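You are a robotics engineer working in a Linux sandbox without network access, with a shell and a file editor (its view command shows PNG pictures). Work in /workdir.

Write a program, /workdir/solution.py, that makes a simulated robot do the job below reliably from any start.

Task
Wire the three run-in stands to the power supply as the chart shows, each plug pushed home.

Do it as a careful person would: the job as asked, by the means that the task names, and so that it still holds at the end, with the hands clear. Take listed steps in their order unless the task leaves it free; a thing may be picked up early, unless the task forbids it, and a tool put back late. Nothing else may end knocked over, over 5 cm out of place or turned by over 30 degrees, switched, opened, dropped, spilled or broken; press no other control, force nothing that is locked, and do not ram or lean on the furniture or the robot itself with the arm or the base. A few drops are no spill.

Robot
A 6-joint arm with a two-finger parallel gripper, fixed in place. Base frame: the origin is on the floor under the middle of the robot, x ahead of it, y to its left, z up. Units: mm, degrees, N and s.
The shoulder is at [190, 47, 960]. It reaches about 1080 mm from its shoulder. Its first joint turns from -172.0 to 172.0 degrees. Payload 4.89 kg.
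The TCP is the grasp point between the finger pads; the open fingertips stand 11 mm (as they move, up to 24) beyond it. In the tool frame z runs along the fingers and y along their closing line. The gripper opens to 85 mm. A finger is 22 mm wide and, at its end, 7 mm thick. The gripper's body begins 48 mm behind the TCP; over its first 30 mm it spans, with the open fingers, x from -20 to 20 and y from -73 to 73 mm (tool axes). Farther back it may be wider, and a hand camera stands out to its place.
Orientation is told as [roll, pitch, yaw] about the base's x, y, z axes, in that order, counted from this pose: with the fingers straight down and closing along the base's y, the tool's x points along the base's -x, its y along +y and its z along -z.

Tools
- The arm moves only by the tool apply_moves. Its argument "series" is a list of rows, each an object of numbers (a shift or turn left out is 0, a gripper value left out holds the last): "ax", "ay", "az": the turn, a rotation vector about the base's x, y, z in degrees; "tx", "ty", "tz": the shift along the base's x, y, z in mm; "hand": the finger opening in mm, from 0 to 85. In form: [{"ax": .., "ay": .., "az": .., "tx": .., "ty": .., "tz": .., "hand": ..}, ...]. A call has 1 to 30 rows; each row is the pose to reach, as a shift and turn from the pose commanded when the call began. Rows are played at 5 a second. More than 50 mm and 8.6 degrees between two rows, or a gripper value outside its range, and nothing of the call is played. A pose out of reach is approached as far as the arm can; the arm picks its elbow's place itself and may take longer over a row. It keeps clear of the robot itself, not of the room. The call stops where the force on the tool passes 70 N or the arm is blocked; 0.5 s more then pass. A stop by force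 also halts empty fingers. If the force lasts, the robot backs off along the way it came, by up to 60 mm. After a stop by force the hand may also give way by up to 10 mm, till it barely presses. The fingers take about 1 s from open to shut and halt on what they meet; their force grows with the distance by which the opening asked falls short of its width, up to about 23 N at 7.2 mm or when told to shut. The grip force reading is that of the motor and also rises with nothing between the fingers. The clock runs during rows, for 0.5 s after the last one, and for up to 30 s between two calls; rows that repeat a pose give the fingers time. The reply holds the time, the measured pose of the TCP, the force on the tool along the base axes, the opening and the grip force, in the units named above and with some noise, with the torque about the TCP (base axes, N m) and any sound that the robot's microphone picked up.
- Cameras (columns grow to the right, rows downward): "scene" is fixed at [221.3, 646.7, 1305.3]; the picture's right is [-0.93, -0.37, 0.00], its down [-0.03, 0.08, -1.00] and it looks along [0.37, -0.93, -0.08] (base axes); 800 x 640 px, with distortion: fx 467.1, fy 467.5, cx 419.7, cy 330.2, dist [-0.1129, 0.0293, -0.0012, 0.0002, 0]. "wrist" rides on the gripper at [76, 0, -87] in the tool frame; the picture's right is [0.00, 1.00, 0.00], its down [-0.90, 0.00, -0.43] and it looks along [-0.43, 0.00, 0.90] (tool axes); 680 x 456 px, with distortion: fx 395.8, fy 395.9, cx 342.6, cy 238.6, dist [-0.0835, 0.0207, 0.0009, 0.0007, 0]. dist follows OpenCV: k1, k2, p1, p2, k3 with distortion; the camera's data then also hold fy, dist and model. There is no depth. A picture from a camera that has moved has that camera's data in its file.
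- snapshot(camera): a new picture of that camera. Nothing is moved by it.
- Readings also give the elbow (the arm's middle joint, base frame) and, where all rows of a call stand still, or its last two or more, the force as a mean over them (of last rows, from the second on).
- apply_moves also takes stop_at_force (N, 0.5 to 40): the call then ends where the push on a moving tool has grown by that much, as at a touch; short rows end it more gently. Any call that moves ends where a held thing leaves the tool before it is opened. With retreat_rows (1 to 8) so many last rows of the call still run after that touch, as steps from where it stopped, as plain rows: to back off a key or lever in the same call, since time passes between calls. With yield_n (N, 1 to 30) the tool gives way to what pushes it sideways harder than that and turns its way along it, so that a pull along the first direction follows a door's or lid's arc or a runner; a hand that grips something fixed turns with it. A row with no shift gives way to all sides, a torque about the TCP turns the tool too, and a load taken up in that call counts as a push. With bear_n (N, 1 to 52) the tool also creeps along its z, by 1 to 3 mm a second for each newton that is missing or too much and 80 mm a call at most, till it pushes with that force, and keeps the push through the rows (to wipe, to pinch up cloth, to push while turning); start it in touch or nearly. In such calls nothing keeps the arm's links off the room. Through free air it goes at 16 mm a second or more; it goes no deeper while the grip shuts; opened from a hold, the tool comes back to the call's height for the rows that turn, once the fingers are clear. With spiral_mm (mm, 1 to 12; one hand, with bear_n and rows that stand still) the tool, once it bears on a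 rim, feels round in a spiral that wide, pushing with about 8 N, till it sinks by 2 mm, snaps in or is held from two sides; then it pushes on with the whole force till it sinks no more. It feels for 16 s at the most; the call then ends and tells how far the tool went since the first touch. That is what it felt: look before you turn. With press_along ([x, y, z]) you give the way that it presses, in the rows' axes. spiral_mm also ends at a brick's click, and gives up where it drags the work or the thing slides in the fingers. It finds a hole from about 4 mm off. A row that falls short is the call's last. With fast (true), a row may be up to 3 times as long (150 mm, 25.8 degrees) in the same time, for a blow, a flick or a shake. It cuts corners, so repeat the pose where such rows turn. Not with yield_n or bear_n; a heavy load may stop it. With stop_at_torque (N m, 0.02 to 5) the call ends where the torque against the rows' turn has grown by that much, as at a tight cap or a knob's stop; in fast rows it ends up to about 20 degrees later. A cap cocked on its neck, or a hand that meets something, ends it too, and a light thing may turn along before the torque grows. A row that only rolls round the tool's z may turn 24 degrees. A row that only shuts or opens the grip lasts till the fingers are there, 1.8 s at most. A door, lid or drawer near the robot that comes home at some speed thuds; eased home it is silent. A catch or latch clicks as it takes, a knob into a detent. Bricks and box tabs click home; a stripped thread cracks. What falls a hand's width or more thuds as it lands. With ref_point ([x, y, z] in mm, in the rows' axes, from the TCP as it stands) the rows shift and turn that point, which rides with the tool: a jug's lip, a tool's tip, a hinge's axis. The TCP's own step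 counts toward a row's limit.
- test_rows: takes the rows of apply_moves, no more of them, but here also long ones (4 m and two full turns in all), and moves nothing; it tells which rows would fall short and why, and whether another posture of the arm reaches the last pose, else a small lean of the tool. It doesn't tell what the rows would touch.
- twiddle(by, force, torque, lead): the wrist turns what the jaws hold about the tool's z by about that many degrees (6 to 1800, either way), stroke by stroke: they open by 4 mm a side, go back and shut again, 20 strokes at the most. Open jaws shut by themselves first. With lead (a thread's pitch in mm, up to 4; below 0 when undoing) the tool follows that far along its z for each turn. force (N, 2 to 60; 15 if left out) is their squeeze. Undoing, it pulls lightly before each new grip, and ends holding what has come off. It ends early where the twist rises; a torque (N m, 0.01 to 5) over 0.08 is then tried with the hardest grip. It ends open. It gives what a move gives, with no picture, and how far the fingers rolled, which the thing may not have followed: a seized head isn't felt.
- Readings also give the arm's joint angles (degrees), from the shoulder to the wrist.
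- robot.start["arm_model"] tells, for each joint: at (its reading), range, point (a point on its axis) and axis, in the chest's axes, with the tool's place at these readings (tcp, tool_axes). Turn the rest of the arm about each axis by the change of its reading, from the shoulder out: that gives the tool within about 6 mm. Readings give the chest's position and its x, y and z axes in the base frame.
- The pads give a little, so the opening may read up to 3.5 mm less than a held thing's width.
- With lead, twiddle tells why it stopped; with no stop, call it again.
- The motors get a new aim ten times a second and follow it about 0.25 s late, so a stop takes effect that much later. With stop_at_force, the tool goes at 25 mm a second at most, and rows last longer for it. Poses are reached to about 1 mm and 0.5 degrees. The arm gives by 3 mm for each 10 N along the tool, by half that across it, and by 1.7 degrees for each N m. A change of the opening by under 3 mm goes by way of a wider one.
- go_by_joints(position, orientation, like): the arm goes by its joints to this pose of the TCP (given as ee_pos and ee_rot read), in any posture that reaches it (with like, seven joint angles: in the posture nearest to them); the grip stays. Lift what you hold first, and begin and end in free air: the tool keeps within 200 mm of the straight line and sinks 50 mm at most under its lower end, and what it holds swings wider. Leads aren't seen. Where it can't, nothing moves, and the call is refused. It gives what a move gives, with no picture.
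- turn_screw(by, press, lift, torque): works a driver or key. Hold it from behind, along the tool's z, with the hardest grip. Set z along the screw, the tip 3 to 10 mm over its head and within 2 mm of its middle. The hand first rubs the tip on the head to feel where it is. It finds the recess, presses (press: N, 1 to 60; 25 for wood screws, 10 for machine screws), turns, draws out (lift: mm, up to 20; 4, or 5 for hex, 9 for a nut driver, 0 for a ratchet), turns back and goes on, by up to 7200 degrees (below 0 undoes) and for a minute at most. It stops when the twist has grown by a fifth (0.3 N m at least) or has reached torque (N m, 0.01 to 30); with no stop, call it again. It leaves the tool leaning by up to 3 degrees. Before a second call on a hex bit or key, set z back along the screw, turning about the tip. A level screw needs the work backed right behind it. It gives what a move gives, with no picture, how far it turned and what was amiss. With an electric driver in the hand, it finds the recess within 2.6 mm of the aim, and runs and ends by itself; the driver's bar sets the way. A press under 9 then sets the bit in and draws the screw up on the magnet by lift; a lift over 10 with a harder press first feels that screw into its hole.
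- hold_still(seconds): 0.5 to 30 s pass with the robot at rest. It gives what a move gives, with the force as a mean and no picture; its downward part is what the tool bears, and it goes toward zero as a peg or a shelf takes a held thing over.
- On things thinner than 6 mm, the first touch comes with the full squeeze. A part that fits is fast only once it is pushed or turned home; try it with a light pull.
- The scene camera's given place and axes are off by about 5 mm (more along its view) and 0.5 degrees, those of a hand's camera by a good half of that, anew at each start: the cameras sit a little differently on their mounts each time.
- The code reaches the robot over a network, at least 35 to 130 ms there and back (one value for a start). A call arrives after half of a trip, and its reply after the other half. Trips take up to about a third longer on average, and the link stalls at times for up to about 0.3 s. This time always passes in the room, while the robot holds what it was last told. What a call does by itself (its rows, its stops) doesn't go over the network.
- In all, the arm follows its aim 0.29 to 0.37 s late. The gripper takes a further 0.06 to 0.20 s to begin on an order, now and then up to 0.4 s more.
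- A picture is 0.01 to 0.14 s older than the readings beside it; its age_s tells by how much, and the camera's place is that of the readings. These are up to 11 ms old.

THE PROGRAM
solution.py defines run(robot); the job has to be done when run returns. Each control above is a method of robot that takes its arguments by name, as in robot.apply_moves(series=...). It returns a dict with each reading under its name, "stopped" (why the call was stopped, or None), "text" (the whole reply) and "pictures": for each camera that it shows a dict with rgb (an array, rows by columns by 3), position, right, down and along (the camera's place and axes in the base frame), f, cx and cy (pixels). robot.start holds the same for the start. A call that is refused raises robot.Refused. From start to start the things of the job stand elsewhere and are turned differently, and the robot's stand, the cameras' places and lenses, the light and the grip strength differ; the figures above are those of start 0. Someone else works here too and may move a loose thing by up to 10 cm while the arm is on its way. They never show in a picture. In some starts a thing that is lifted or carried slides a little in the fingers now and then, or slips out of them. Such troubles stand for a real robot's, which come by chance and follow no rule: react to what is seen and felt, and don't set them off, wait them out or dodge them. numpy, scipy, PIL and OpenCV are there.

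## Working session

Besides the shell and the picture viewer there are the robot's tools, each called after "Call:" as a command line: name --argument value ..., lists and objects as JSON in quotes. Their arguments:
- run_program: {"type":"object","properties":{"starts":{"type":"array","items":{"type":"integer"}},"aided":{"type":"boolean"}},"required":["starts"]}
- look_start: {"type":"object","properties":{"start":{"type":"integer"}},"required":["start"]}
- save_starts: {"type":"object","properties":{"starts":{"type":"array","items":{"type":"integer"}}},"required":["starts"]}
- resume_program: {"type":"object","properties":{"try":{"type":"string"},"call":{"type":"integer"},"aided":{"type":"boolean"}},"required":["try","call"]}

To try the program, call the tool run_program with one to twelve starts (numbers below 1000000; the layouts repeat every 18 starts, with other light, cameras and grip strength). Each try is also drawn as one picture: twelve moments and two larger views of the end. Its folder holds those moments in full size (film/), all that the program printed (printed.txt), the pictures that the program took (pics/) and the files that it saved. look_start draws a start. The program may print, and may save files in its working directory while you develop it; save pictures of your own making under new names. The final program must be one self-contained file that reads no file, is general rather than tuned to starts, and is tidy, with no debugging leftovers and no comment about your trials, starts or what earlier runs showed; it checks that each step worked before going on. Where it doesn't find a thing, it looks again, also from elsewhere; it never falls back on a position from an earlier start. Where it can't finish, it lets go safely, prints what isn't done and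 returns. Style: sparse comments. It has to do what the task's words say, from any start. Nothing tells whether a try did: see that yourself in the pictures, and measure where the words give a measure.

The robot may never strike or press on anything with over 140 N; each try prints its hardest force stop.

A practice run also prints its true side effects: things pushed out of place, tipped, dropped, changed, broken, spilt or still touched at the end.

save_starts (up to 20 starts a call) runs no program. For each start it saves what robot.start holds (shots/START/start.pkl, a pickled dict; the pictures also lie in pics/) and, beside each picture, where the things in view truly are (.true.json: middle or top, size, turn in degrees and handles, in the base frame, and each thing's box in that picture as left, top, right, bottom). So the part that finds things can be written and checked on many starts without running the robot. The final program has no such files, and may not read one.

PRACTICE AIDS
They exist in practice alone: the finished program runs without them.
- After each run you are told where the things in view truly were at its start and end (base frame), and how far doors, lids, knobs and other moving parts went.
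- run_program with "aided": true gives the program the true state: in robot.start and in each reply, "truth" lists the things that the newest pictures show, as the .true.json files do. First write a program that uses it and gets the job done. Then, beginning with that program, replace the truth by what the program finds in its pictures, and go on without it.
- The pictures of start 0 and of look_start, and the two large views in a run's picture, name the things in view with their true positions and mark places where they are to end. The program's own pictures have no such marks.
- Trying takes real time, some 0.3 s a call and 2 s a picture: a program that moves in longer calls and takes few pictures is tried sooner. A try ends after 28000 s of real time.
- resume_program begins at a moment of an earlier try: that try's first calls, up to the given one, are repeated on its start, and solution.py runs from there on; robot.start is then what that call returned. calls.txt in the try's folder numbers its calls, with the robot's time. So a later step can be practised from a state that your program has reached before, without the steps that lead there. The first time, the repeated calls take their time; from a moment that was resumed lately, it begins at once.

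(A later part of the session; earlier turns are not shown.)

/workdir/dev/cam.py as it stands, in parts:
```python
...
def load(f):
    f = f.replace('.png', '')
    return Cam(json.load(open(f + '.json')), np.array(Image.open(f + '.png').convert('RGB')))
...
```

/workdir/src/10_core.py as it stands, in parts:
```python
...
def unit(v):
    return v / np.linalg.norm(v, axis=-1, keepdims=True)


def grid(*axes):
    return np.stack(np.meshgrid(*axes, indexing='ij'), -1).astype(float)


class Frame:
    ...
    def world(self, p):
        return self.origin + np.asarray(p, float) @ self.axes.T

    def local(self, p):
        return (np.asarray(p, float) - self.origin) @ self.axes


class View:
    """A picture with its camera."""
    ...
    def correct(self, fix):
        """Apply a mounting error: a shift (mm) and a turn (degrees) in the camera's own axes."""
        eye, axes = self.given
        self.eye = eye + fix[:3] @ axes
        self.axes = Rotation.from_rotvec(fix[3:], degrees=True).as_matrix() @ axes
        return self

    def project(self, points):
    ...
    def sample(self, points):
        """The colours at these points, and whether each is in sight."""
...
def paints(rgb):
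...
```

Call:
run_program --starts '[0,1,6,7,9,11,13,14,16]' --aided true

```text
start 0: the program ran to its end; ended at 64 s after 48 calls; force stops 0; side effects: none; picture: runs/007_start0/film.png
truly, at the start (base frame, mm): red lead middle [485.0, -545.0, 751.0]; red plug middle [464.0, -296.0, 754.0], turned 4.0 degrees; red plug middle [499.0, -794.0, 754.0], turned -176.0 degrees; white lead middle [557.0, -430.0, 751.0]; white plug middle [550.0, -181.0, 754.0], turned 1.0 degrees; white plug middle [556.0, -681.0, 754.0], turned -179.0 degrees; black lead middle [574.0, -523.0, 752.0]; black plug middle [576.0, -270.0, 754.0], turned -4.0 degrees; black plug middle [539.0, -768.0, 754.0], turned 176.0 degrees
truly, at the end (base frame, mm): red lead middle [485.0, -545.0, 751.0]; red plug middle [464.0, -296.0, 754.0], turned 4.0 degrees; white lead middle [557.0, -430.0, 751.0]; white plug middle [550.0, -181.0, 754.0], turned 1.0 degrees; white plug middle [556.0, -681.0, 754.0], turned -179.0 degrees; black lead middle [574.0, -523.0, 752.0]; black plug middle [576.0, -270.0, 754.0], turned -4.0 degrees; black plug middle [539.0, -768.0, 754.0], turned 176.0 degrees; run-in chart middle [889.0, -501.0, 902.0], turned -90.0 degrees
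33 [-0. -4.  2.] 0 [ 700.  -544.5  748.2] 0.07 [-1.  -2.7  1.3  0.3  0.2  0.1] 0.09

start 1: the program ran to its end; ended at 63 s after 48 calls; force stops 0; side effects: none; picture: runs/007_start1/film.png
truly, at the start (base frame, mm): red lead middle [402.0, -454.0, 751.0]; red plug middle [419.0, -205.0, 754.0], turned -4.0 degrees; red plug middle [378.0, -703.0, 754.0], turned 175.0 degrees; white lead middle [521.0, -460.0, 752.0]; white plug middle [514.0, -216.0, 754.0], turned -1.0 degrees; white plug middle [513.0, -709.0, 754.0], turned -176.0 degrees; black lead middle [533.0, -334.0, 751.0]; black plug middle [493.0, -88.0, 754.0], turned 8.0 degrees; black plug middle [564.0, -581.0, 754.0], turned -172.0 degrees
truly, at the end (base frame, mm): red lead middle [402.0, -454.0, 751.0]; red plug middle [419.0, -205.0, 754.0], turned -4.0 degrees; white lead middle [521.0, -460.0, 752.0]; white plug middle [514.0, -216.0, 754.0], turned -1.0 degrees; black lead middle [533.0, -334.0, 751.0]; black plug middle [493.0, -88.0, 754.0], turned 8.0 degrees; run-in chart middle [838.0, -400.0, 902.0], turned -90.0 degrees
33 [11. -7.  3.] 2 [ 649.1 -444.7  747.4] -0.07 [ 0.5 -2.4 -0.5 -0.1  0.1  0.1] 0.07

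start 6: the program ran to its end; ended at 65 s after 48 calls; force stops 0; side effects: none; picture: runs/007_start6/film.png
truly, at the start (base frame, mm): red lead middle [484.0, 313.0, 751.0]; red plug middle [235.0, 310.0, 754.0], turned 90.0 degrees; red plug middle [734.0, 308.0, 754.0], turned -91.0 degrees; white lead middle [547.0, 459.0, 752.0]; white plug middle [307.0, 518.0, 754.0], turned -101.0 degrees; white plug middle [786.0, 387.0, 754.0], turned 76.0 degrees; black lead middle [523.0, 460.0, 751.0]; black plug middle [273.0, 450.0, 754.0], turned 86.0 degrees; black plug middle [770.0, 468.0, 754.0], turned -92.0 degrees
truly, at the end (base frame, mm): red lead middle [484.0, 313.0, 751.0]; red plug middle [235.0, 310.0, 754.0], turned 90.0 degrees; red plug middle [734.0, 308.0, 754.0], turned -91.0 degrees; white lead middle [547.0, 459.0, 752.0]; white plug middle [307.0, 518.0, 754.0], turned -101.0 degrees; white plug middle [786.0, 387.0, 754.0], turned 76.0 degrees; black lead middle [523.0, 460.0, 751.0]; black plug middle [273.0, 450.0, 754.0], turned 86.0 degrees; black plug middle [770.0, 468.0, 754.0], turned -92.0 degrees
32 [  6. -18.   2.] 0 [593.8 550.2 747.8] 90.08 [ 1.8  2.7 -2.3  0.1 -0.3  0.2] 0.08

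start 7: the program ran to its end; ended at 64 s after 47 calls; force stops 0; side effects: none; picture: runs/007_start7/film.png
truly, at the start (base frame, mm): red lead middle [536.0, -279.0, 754.0]; red plug middle [485.0, -35.0, 754.0], turned 12.0 degrees; red plug middle [591.0, -523.0, 754.0], turned -168.0 degrees; white lead middle [471.0, -418.0, 751.0]; white plug middle [527.0, -175.0, 754.0], turned -14.0 degrees; white plug middle [407.0, -660.0, 754.0], turned 166.0 degrees; black lead middle [548.0, -397.0, 751.0]; black plug middle [576.0, -149.0, 754.0], turned -7.0 degrees; black plug middle [512.0, -644.0, 754.0], turned 172.0 degrees
truly, at the end (base frame, mm): red lead middle [536.0, -279.0, 754.0]; red plug middle [485.0, -35.0, 754.0], turned 12.0 degrees; red plug middle [591.0, -523.0, 754.0], turned -168.0 degrees; white lead middle [471.0, -418.0, 751.0]; white plug middle [527.0, -175.0, 754.0], turned -14.0 degrees; white plug middle [407.0, -660.0, 754.0], turned 166.0 degrees; black lead middle [548.0, -397.0, 751.0]; black plug middle [576.0, -149.0, 754.0], turned -7.0 degrees; black plug middle [512.0, -644.0, 754.0], turned 172.0 degrees; run-in chart middle [838.0, -350.0, 902.0], turned -90.0 degrees
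33 [-5. -9.  3.] 0 [ 649.5 -394.9  746.6] -0.07 [-2.5  0.6 -0.1  0.3 -0.3 -0.1] 0.07

start 9: the program crashed; ended at 48 s after 35 calls; force stops 0; side effects: none; picture: runs/007_start9/film.png
truly, at the start (base frame, mm): red lead middle [464.0, -444.0, 751.0]; red plug middle [451.0, -196.0, 754.0], turned 7.0 degrees; red plug middle [469.0, -693.0, 754.0], turned -178.0 degrees; white lead middle [497.0, -519.0, 752.0]; white plug middle [426.0, -284.0, 754.0], turned 24.0 degrees; black lead middle [607.0, -398.0, 751.0]; black plug middle [620.0, -149.0, 754.0], turned -4.0 degrees; black plug middle [586.0, -648.0, 754.0], turned 176.0 degrees
truly, at the end (base frame, mm): red lead middle [464.0, -444.0, 751.0]; red plug middle [451.0, -196.0, 754.0], turned 7.0 degrees; red plug middle [469.0, -693.0, 754.0], turned -178.0 degrees; white lead middle [497.0, -519.0, 752.0]; white plug middle [426.0, -284.0, 754.0], turned 24.0 degrees; white plug middle [540.0, -765.0, 754.0], turned -169.0 degrees; black lead middle [607.0, -398.0, 751.0]; black plug middle [620.0, -149.0, 754.0], turned -4.0 degrees; black plug middle [586.0, -648.0, 754.0], turned 176.0 degrees; run-in chart middle [888.0, -395.0, 902.0], turned -90.0 degrees
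33 [  0. -14.   3.] 0 [ 699.9 -493.6  747.2] 0.08 [-0.5  0.9 -2.8 -0.   0.1  0.1] 0.04
Traceback (most recent call last):
  File "solution.py", line 344, in run
    look(('c', n, c, yaw), q, 260, (yaw, 0, 5))
    ~~~~^^^^^^^^^^^^^^^^^^^^^^^^^^^^^^^^^^^^^^^
  File "solution.py", line 317, in look
    p, a = aim(arm, row.world(target), distance, np.array(angles) + [row.yaw, 0, 0])
           ~~~^^^^^^^^^^^^^^^^^^^^^^^^^^^^^^^^^^^^^^^^^^^^^^^^^^^^^^^^^^^^^^^^^^^^^^
  File "solution.py", line 308, in aim
    raise Trouble('no view')
<run_path>.Trouble: no view

start 11: the program ran to its end; ended at 63 s after 48 calls; force stops 0; side effects: none; picture: runs/007_start11/film.png
truly, at the start (base frame, mm): red lead middle [497.0, -419.0, 751.0]; red plug middle [462.0, -171.0, 754.0], turned 7.0 degrees; white lead middle [608.0, -323.0, 751.0]; white plug middle [565.0, -77.0, 754.0], turned 10.0 degrees; white plug middle [644.0, -570.0, 754.0], turned -171.0 degrees; black lead middle [618.0, -374.0, 752.0]; black plug middle [646.0, -126.0, 754.0], turned 173.0 degrees; black plug middle [583.0, -621.0, 754.0], turned -8.0 degrees
truly, at the end (base frame, mm): red lead middle [497.0, -419.0, 751.0]; red plug middle [462.0, -171.0, 754.0], turned 7.0 degrees; white lead middle [608.0, -323.0, 751.0]; white plug middle [565.0, -77.0, 754.0], turned 10.0 degrees; black lead middle [618.0, -374.0, 752.0]; black plug middle [646.0, -126.0, 754.0], turned 173.0 degrees; run-in chart middle [888.0, -350.0, 902.0], turned -90.0 degrees
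32 [ 0. -9.  2.] 2 [ 699.8 -394.6  748.1] 0.0 [-1.6  2.3 -0.2  0.4 -0.2  0.1] 0.07

start 13: the program ran to its end; ended at 64 s after 48 calls; force stops 0; side effects: none; picture: runs/007_start13/film.png
truly, at the start (base frame, mm): red lead middle [466.0, -483.0, 751.0]; red plug middle [494.0, -235.0, 754.0], turned -7.0 degrees; red plug middle [430.0, -731.0, 754.0], turned 172.0 degrees; white lead middle [609.0, -558.0, 752.0]; white plug middle [568.0, -317.0, 754.0], turned 7.0 degrees; black lead middle [615.0, -468.0, 752.0]; black plug middle [601.0, -222.0, 754.0], turned -173.0 degrees; black plug middle [617.0, -716.0, 754.0], turned -2.0 degrees
truly, at the end (base frame, mm): red lead middle [466.0, -483.0, 751.0]; red plug middle [494.0, -235.0, 754.0], turned -7.0 degrees; white lead middle [609.0, -558.0, 752.0]; white plug middle [568.0, -317.0, 754.0], turned 7.0 degrees; black lead middle [615.0, -468.0, 752.0]; black plug middle [601.0, -222.0, 754.0], turned -173.0 degrees; run-in chart middle [888.0, -500.0, 902.0], turned -90.0 degrees
32 [ -8. -11.   3.] 0 [ 699.7 -544.8  747.4] -0.02 [-1.9  2.7 -0.6  0.1 -0.2  0.3] 0.06

start 14: the program ran to its end; ended at 62 s after 48 calls; force stops 0; side effects: none; picture: runs/007_start14/film.png
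truly, at the start (base frame, mm): red lead middle [397.0, -403.0, 751.0]; red plug middle [404.0, -154.0, 754.0], turned -2.0 degrees; red plug middle [384.0, -653.0, 754.0], turned 177.0 degrees; white lead middle [622.0, -343.0, 751.0]; white plug middle [623.0, -93.0, 754.0], turned -1.0 degrees; white plug middle [613.0, -593.0, 754.0], turned 179.0 degrees; black lead middle [518.0, -398.0, 751.0]; black plug middle [461.0, -155.0, 754.0], turned 13.0 degrees; run-in chart middle [838.0, -350.0, 902.0], turned -90.0 degrees
truly, at the end (base frame, mm): red lead middle [397.0, -403.0, 751.0]; red plug middle [404.0, -154.0, 754.0], turned -2.0 degrees; red plug middle [384.0, -653.0, 754.0], turned 177.0 degrees; white lead middle [622.0, -343.0, 751.0]; white plug middle [623.0, -93.0, 754.0], turned -1.0 degrees; white plug middle [613.0, -593.0, 754.0], turned 179.0 degrees; black lead middle [518.0, -398.0, 751.0]; black plug middle [461.0, -155.0, 754.0], turned 13.0 degrees; run-in chart middle [838.0, -350.0, 902.0], turned -90.0 degrees
31 [-5. -9.  2.] 0 [ 649.5 -395.4  747.7] -0.08 [-0.6 -0.5  3.   0.3  0.1 -0. ] 0.06

start 16: the program ran to its end; ended at 62 s after 48 calls; force stops 0; side effects: none; picture: runs/007_start16/film.png
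truly, at the start (base frame, mm): red lead middle [397.0, -605.0, 751.0]; red plug middle [400.0, -355.0, 754.0], turned -1.0 degrees; red plug middle [386.0, -855.0, 754.0], turned 178.0 degrees; white lead middle [478.0, -580.0, 751.0]; white plug middle [505.0, -332.0, 754.0], turned -7.0 degrees; white plug middle [443.0, -827.0, 754.0], turned 173.0 degrees; black lead middle [597.0, -576.0, 751.0]; black plug middle [597.0, -327.0, 754.0], turned -1.0 degrees; black plug middle [590.0, -826.0, 754.0], turned 179.0 degrees
truly, at the end (base frame, mm): red lead middle [397.0, -605.0, 751.0]; red plug middle [400.0, -355.0, 754.0], turned -1.0 degrees; red plug middle [386.0, -855.0, 754.0], turned 178.0 degrees; white lead middle [478.0, -580.0, 751.0]; white plug middle [505.0, -332.0, 754.0], turned -7.0 degrees; white plug middle [443.0, -827.0, 754.0], turned 173.0 degrees; black lead middle [597.0, -576.0, 751.0]; black plug middle [597.0, -327.0, 754.0], turned -1.0 degrees; black plug middle [590.0, -826.0, 754.0], turned 179.0 degrees; run-in chart middle [838.0, -550.0, 902.0], turned -90.0 degrees
33 [-13. -10.   3.] 0 [ 648.9 -594.3  747. ] -0.04 [ 1.5  0.7  1.7 -0.1 -0.  -0.1] 0.04
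```

```bash
cd /workdir; cat > dev/t7.py <<'EOF'
import sys,pickle,time,glob
exec(open('/workdir/src/10_core.py').read())
from PIL import Image
tiles=[]
for d in sys.argv[1:]:
    log=pickle.load(open(d+'/log.pkl','rb'))
    row=[]
    for name,p,ax,op,pic,tr in log['shots']:
        if name[0]=='c' and name!='chart':
            v=View(pic).correct(log['fix']); f=Frame(np.array(name[2])+[0,0,.3],name[3]+log['row'][1])
            rgb,_=v.sample(f.world(grid(np.arange(-25,25,.33),np.arange(-45,40,.33),[0])[:,:,0][...,[1,0,2]]))
            row.append(rgb)
    while len(row)<6: row.append(row[0]*0)
    tiles.append(np.hstack(row[:6]))
Image.fromarray(np.vstack(tiles).astype(np.uint8)).save('pics/a.png')
EOF
python3 dev/t7.py runs/006_* runs/007_*
```

```text
Traceback (most recent call last):
  File "/workdir/dev/t7.py", line 6, in <module>
    log=pickle.load(open(d+'/log.pkl','rb'))
                    ~~~~^^^^^^^^^^^^^^^^^^^
FileNotFoundError: [Errno 2] No such file or directory: 'runs/007_start9/log.pkl'
```

View /workdir/pics/a.png

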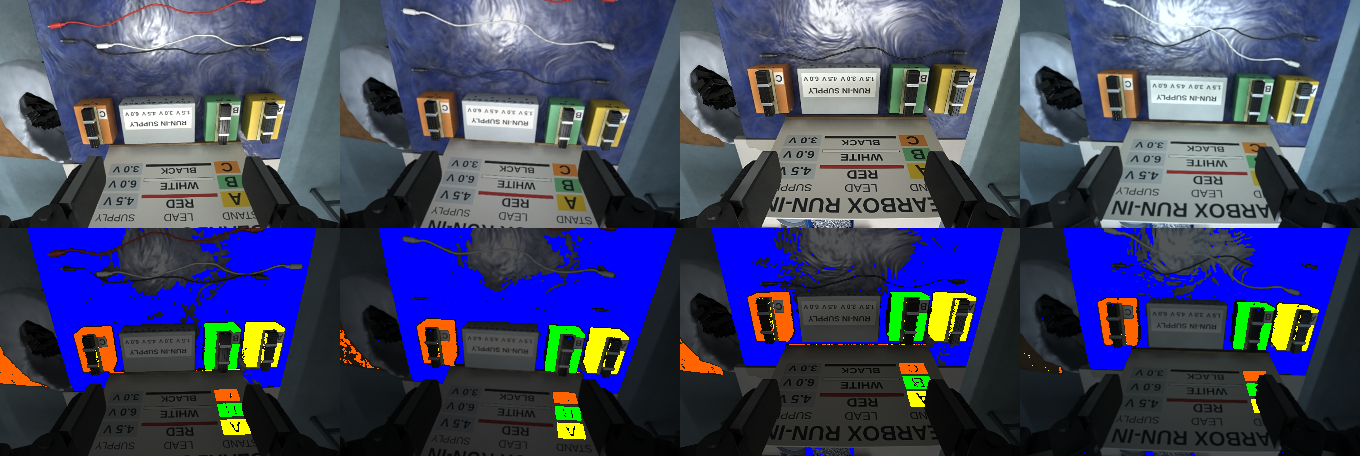

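```bash
cd /workdir; mkdir -p data; for d in runs/006_* runs/007_*; do [ -f $d/log.pkl ] && ln -s ../$d data/s${d##*start}; done; ls data; python3 dev/t7.py data/*
```

```text
s0
s1
s11
s13
s14
s16
s4
s6
s7
```

View /workdir/pics/a.png

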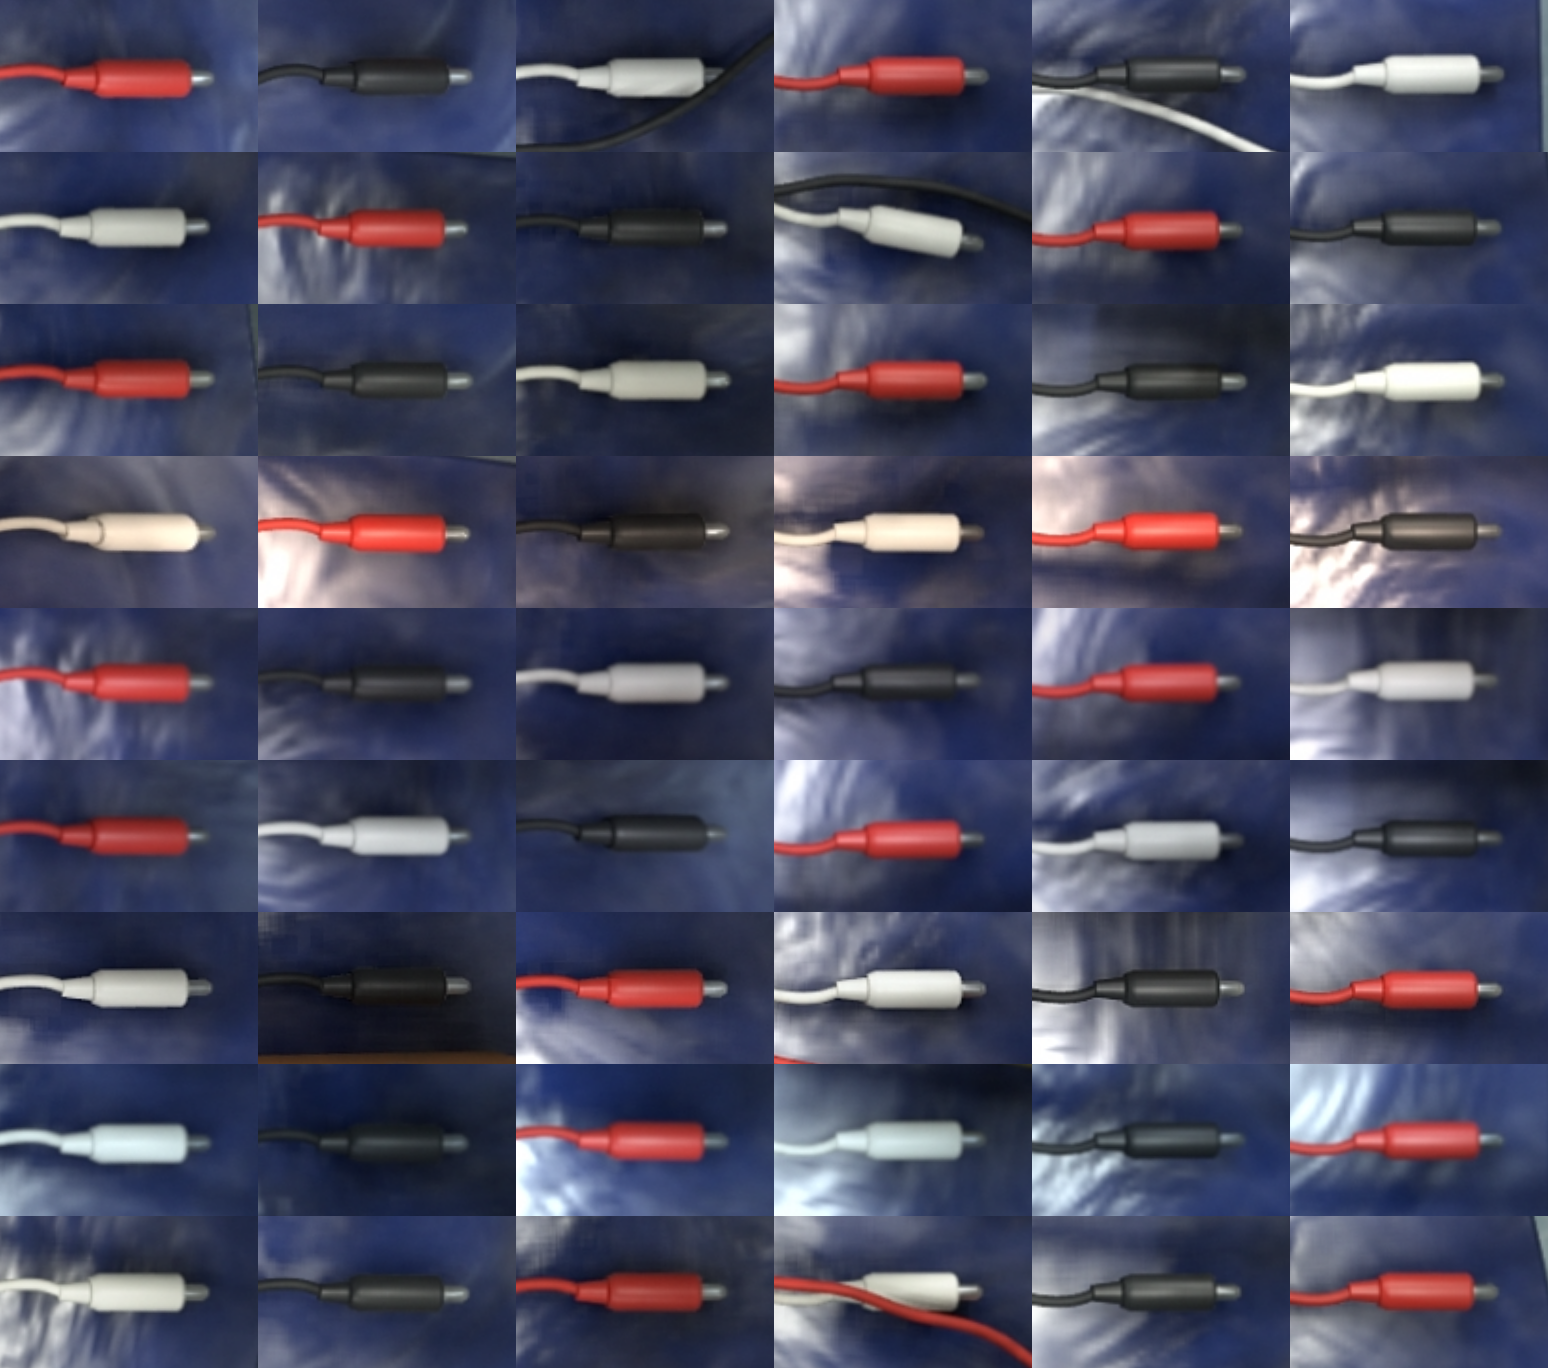

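```bash
cd /workdir; cat > src/15_hand.py <<'EOF'


CAMERA = np.array([76.0, 0.0, -87.0])


def finger_length(opening):
    """How far the fingertips stand beyond the TCP."""
    return math.sqrt(57.15 ** 2 - (opening / 2 - 4.9) ** 2) - 32.85


def hand_parts(opening):
    """The gripper as convex parts, each given by its corners in the tool frame."""
    tip, pad = finger_length(opening), opening / 2
    swing = math.radians(46) * (1 - opening / 85)
    knuckle = 30.6 + 31.5 * math.cos(swing) + 4 * math.sin(swing), -84 + 31.5 * math.sin(swing)
    outlines = [(11, [(pad, tip), (pad + 7, tip), (pad + 7, tip - 38), (pad, tip - 38)]),
                (11, [(pad + 7, tip - 9), (pad + 12, tip - 16), (pad + 14, tip - 38), (pad + 7, tip - 38)]),
                (14, [(pad + 2, tip - 38), (pad + 14, tip - 38), (pad + 30, tip - 46), (pad + 32, tip - 53),
                      (knuckle[0] + 6, knuckle[1] + 2), (knuckle[0] + 4, knuckle[1] - 8), (25, -90)]),
                (20, [(pad + 2, tip - 41), (pad + 14, tip - 41), (20, -80), (6, -80)])]
    parts = [np.array([(x, side * y, z) for y, z in outline for x in (-half, half)])
             for half, outline in outlines for side in (-1, 1)]
    return parts + [grid(*spans).reshape(-1, 3) for spans in (
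        ((-20, 20), (-25, 25), (-90, -62)), ((-38, 38), (-38, 38), (-200, -86)),
        ((-59, -36), (-22, 22), (-126, -80)), ((60, 106), (-23, 23), (-122, -77)))]


def mask_hand(view, place, axes, opening):
    for part in hand_parts(opening)[:8]:
        corners = view.project(place + part @ axes.T)
        cv2.fillConvexPoly(view.hidden, cv2.convexHull(np.int32(corners.round())), 1)
    view.hidden = cv2.dilate(view.hidden, np.ones((7, 7), np.uint8))
    return view


def white_balance(view, bench):
    """Gains that make the supply's grey lid neutral."""
    rgb, seen = view.sample(bench.world(grid(np.arange(80, 108, 2), np.arange(-80, 80, 2), [65])[:, :, 0]))
    cast = np.median(rgb[seen], 0) / [0.96, 1.0, 1.02]
    return cast.mean() / cast
EOF
cat > dev/lib.py <<'EOF'
import sys,pickle,time,glob,os
for f in sorted(glob.glob('/workdir/src/*.py')): exec(compile(open(f).read(),f,'exec'))
from PIL import Image
np.set_printoptions(suppress=True,linewidth=200,precision=2)
def loadlog(d):
    log=pickle.load(open(d+'/log.pkl','rb'))
    bench=Frame(*log['row'])
    bal=white_balance(View(log['shots'][0][4]),bench)
    shots=[(name,mask_hand(View(pic,bal).correct(log['fix']),p,ax,op),tr) for name,p,ax,op,pic,tr in log['shots']]
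    return log,bench,bal,shots
def save(a,f='pics/a.png'): Image.fromarray(np.clip(a,0,255).astype(np.uint8)).save(f)
EOF
cat > dev/t8.py <<'EOF'
from lib import *
rows=[]
for d in sys.argv[1:]:
    log,bench,bal,shots=loadlog(d); print(d,bal)
    P=bench.world(grid(np.arange(20,-370,-1.),np.arange(450,-350,-1.),[6])[:,:,0])
    F=[];S=[];I=[]
    for name,v,tr in shots:
        if name!='t': continue
        rgb,seen=v.sample(P); L=np.log(rgb+6)
        def hp(f): return f-cv2.medianBlur(np.uint8(np.clip(f*40,0,255)),41)/40
        red=(rgb[...,0]-rgb[...,1:].max(-1))/(rgb.sum(-1)+20)
        F.append([np.clip((red-.04)/.12,0,1),np.clip((hp(L.min(-1))-.15)/.5,0,1),np.clip((-hp(L[...,2]-.6*L[...,:2].mean(-1))-.05)/.25,0,1)])
        S.append(seen); I.append(rgb)
    F=np.array(F);S=np.array(S)[:,None];I=np.array(I)
    n=S.sum(0)
    M=(F*S).sum(0)/np.maximum(n,1); M[1]=np.where(S,F,1).min(0)[1]*(n[0]>0)
    im=np.where(S[:,0,...,None],I,255).min(0)
    rows.append(np.hstack([im*1.3,M.transpose(1,2,0)*255]))
save(np.vstack(rows))
EOF
python3 dev/t8.py data/s4 data/s13 data/s6 data/s7
```

```text
data/s4 [0.98 0.99 1.03]
data/s13 [0.9  1.   1.12]
data/s6 [1.05 0.98 0.97]
data/s7 [0.97 0.98 1.05]
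```

View /workdir/pics/a.png

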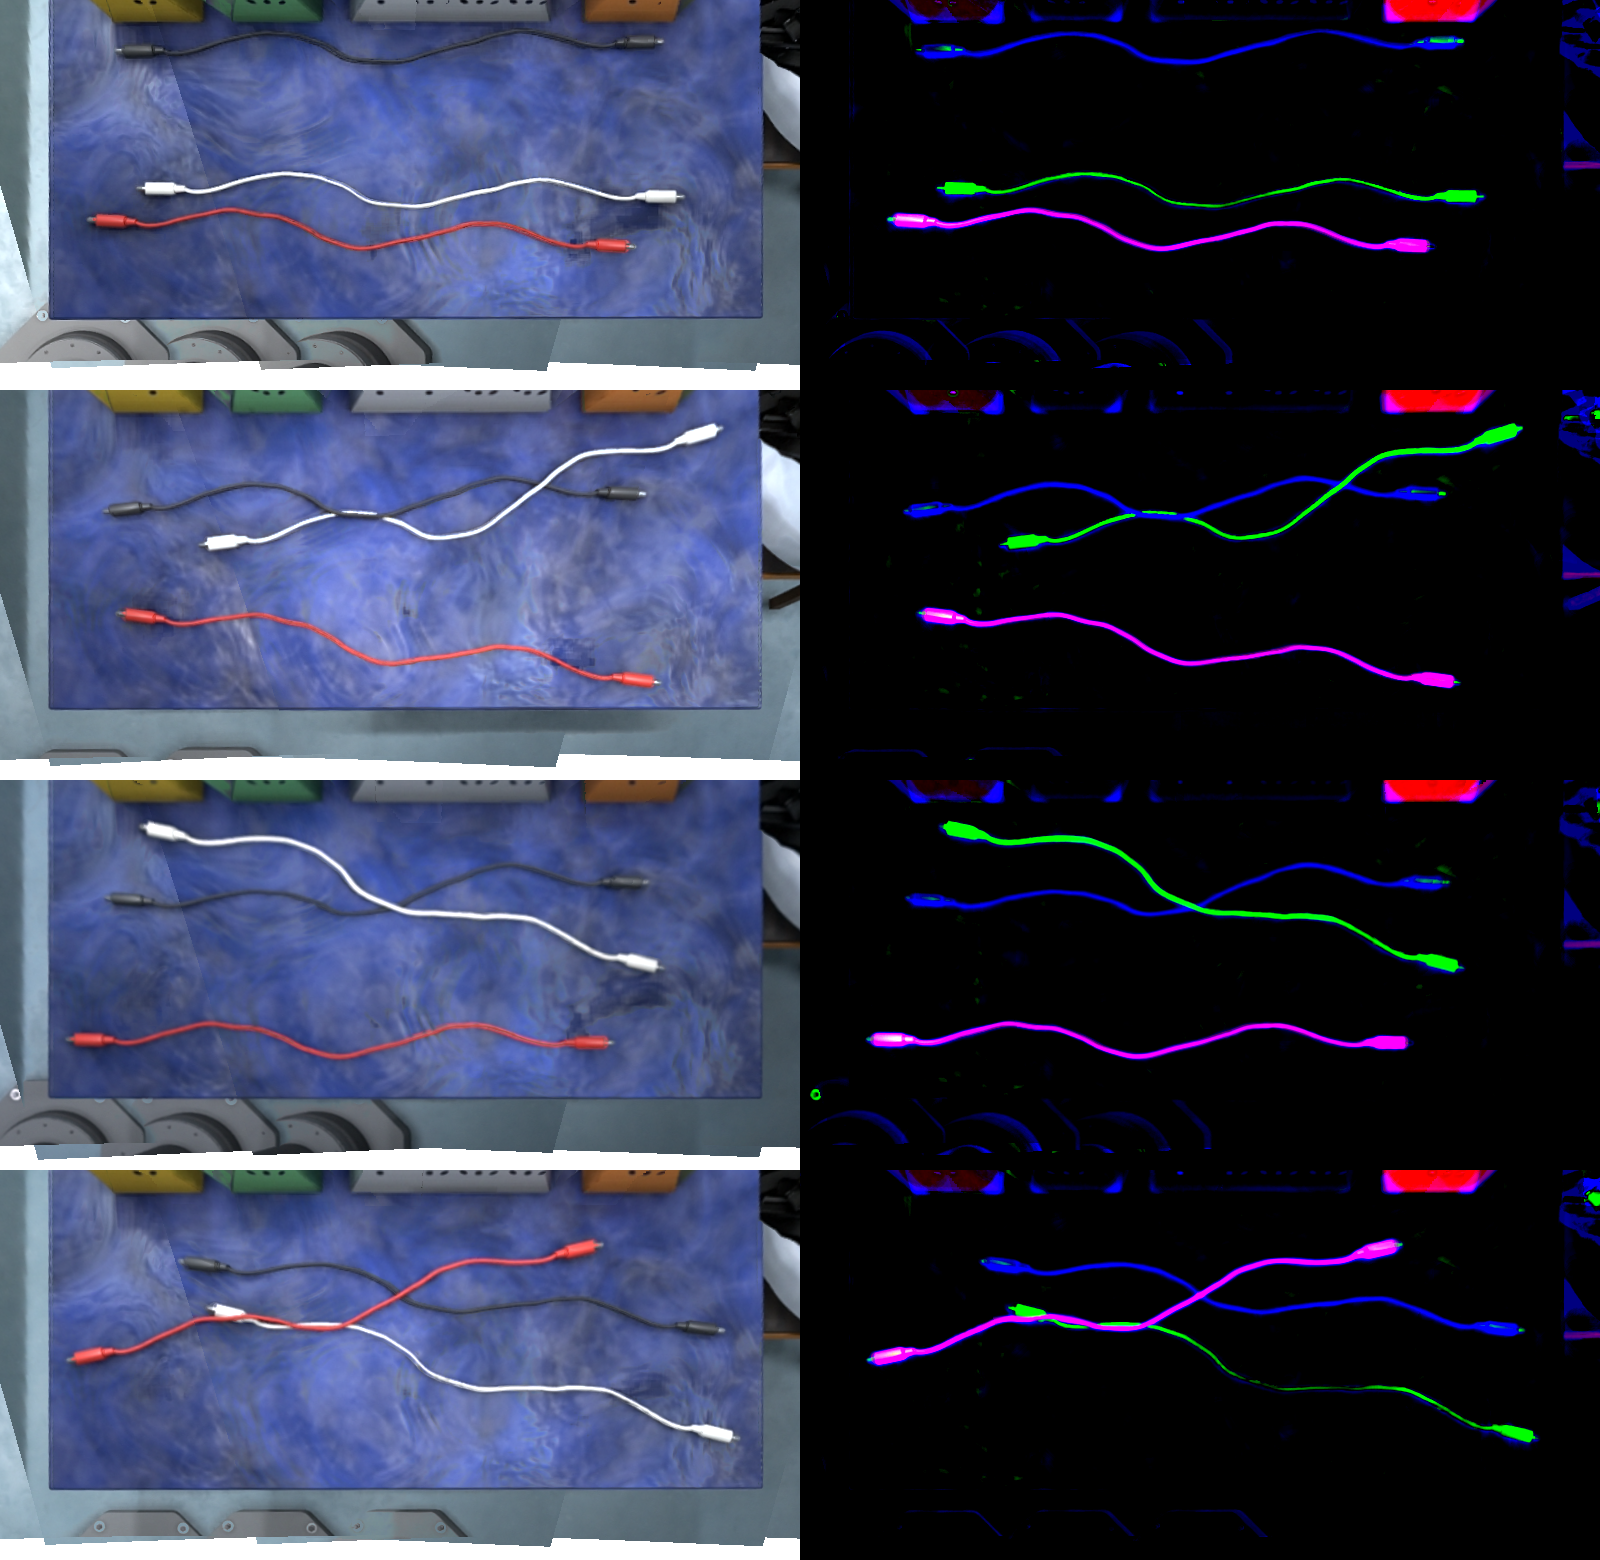

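```bash
cd /workdir; cat > dev/t9.py <<'EOF'
from lib import *
def tri(obs):
    A=np.zeros((3,3));b=np.zeros(3)
    for v,p in obs:
        d=unit(p-v.eye);Q=np.eye(3)-np.outer(d,d);A+=Q;b+=Q@v.eye
    return np.linalg.solve(A,b)
for d in sys.argv[1:]:
    log,bench,bal,shots=loadlog(d)
    g=grid(np.arange(270,70,-1.),np.arange(350,-250,-1.))
    P=bench.world(np.stack([160+.15*g[...,0],g[...,1],g[...,0]],-1))
    o={}
    for k in (0,2):
        v=shots[k][1]
        rgb,seen=v.sample(P); m=paints(rgb)
        for c in ('yellow','green','orange'):
            L,n=ndimage.label(ndimage.binary_fill_holes(m[c]&seen))
            if n==0: continue
            i=1+np.bincount(L.ravel())[1:].argmax()
            if ndimage.binary_dilation(L==i,iterations=2)[~seen].any(): continue
            o.setdefault(c,[]).append((v,P[L==i].mean(0)))
    print(d,{c:bench.local(tri(q)).round(1) for c,q in o.items() if len(q)>1})
g=grid(np.arange(270,70,-.5),np.arange(300,-200,-.5))
P=bench.world(np.stack([155+.17*g[...,0],g[...,1],g[...,0]],-1))
a=shots[2][1].sample(P)[0]
b=shots[3][1].sample(bench.world(grid([0],np.arange(125,-125,-.25),np.arange(70,20,-.25))[0].transpose(1,0,2)))[0]
save(np.vstack([a,b]))
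EOF
python3 dev/t9.py data/*
```

```text
data/s0 {}
data/s1 {'orange': array([174.8, 187.3, 107.1])}
data/s11 {'orange': array([176.5, 188.2, 105.8])}
data/s13 {}
data/s14 {'orange': array([174.2, 187.2, 107.7])}
data/s16 {}
data/s4 {'orange': array([175.6, 187.8, 106.8])}
data/s6 {}
data/s7 {}
```

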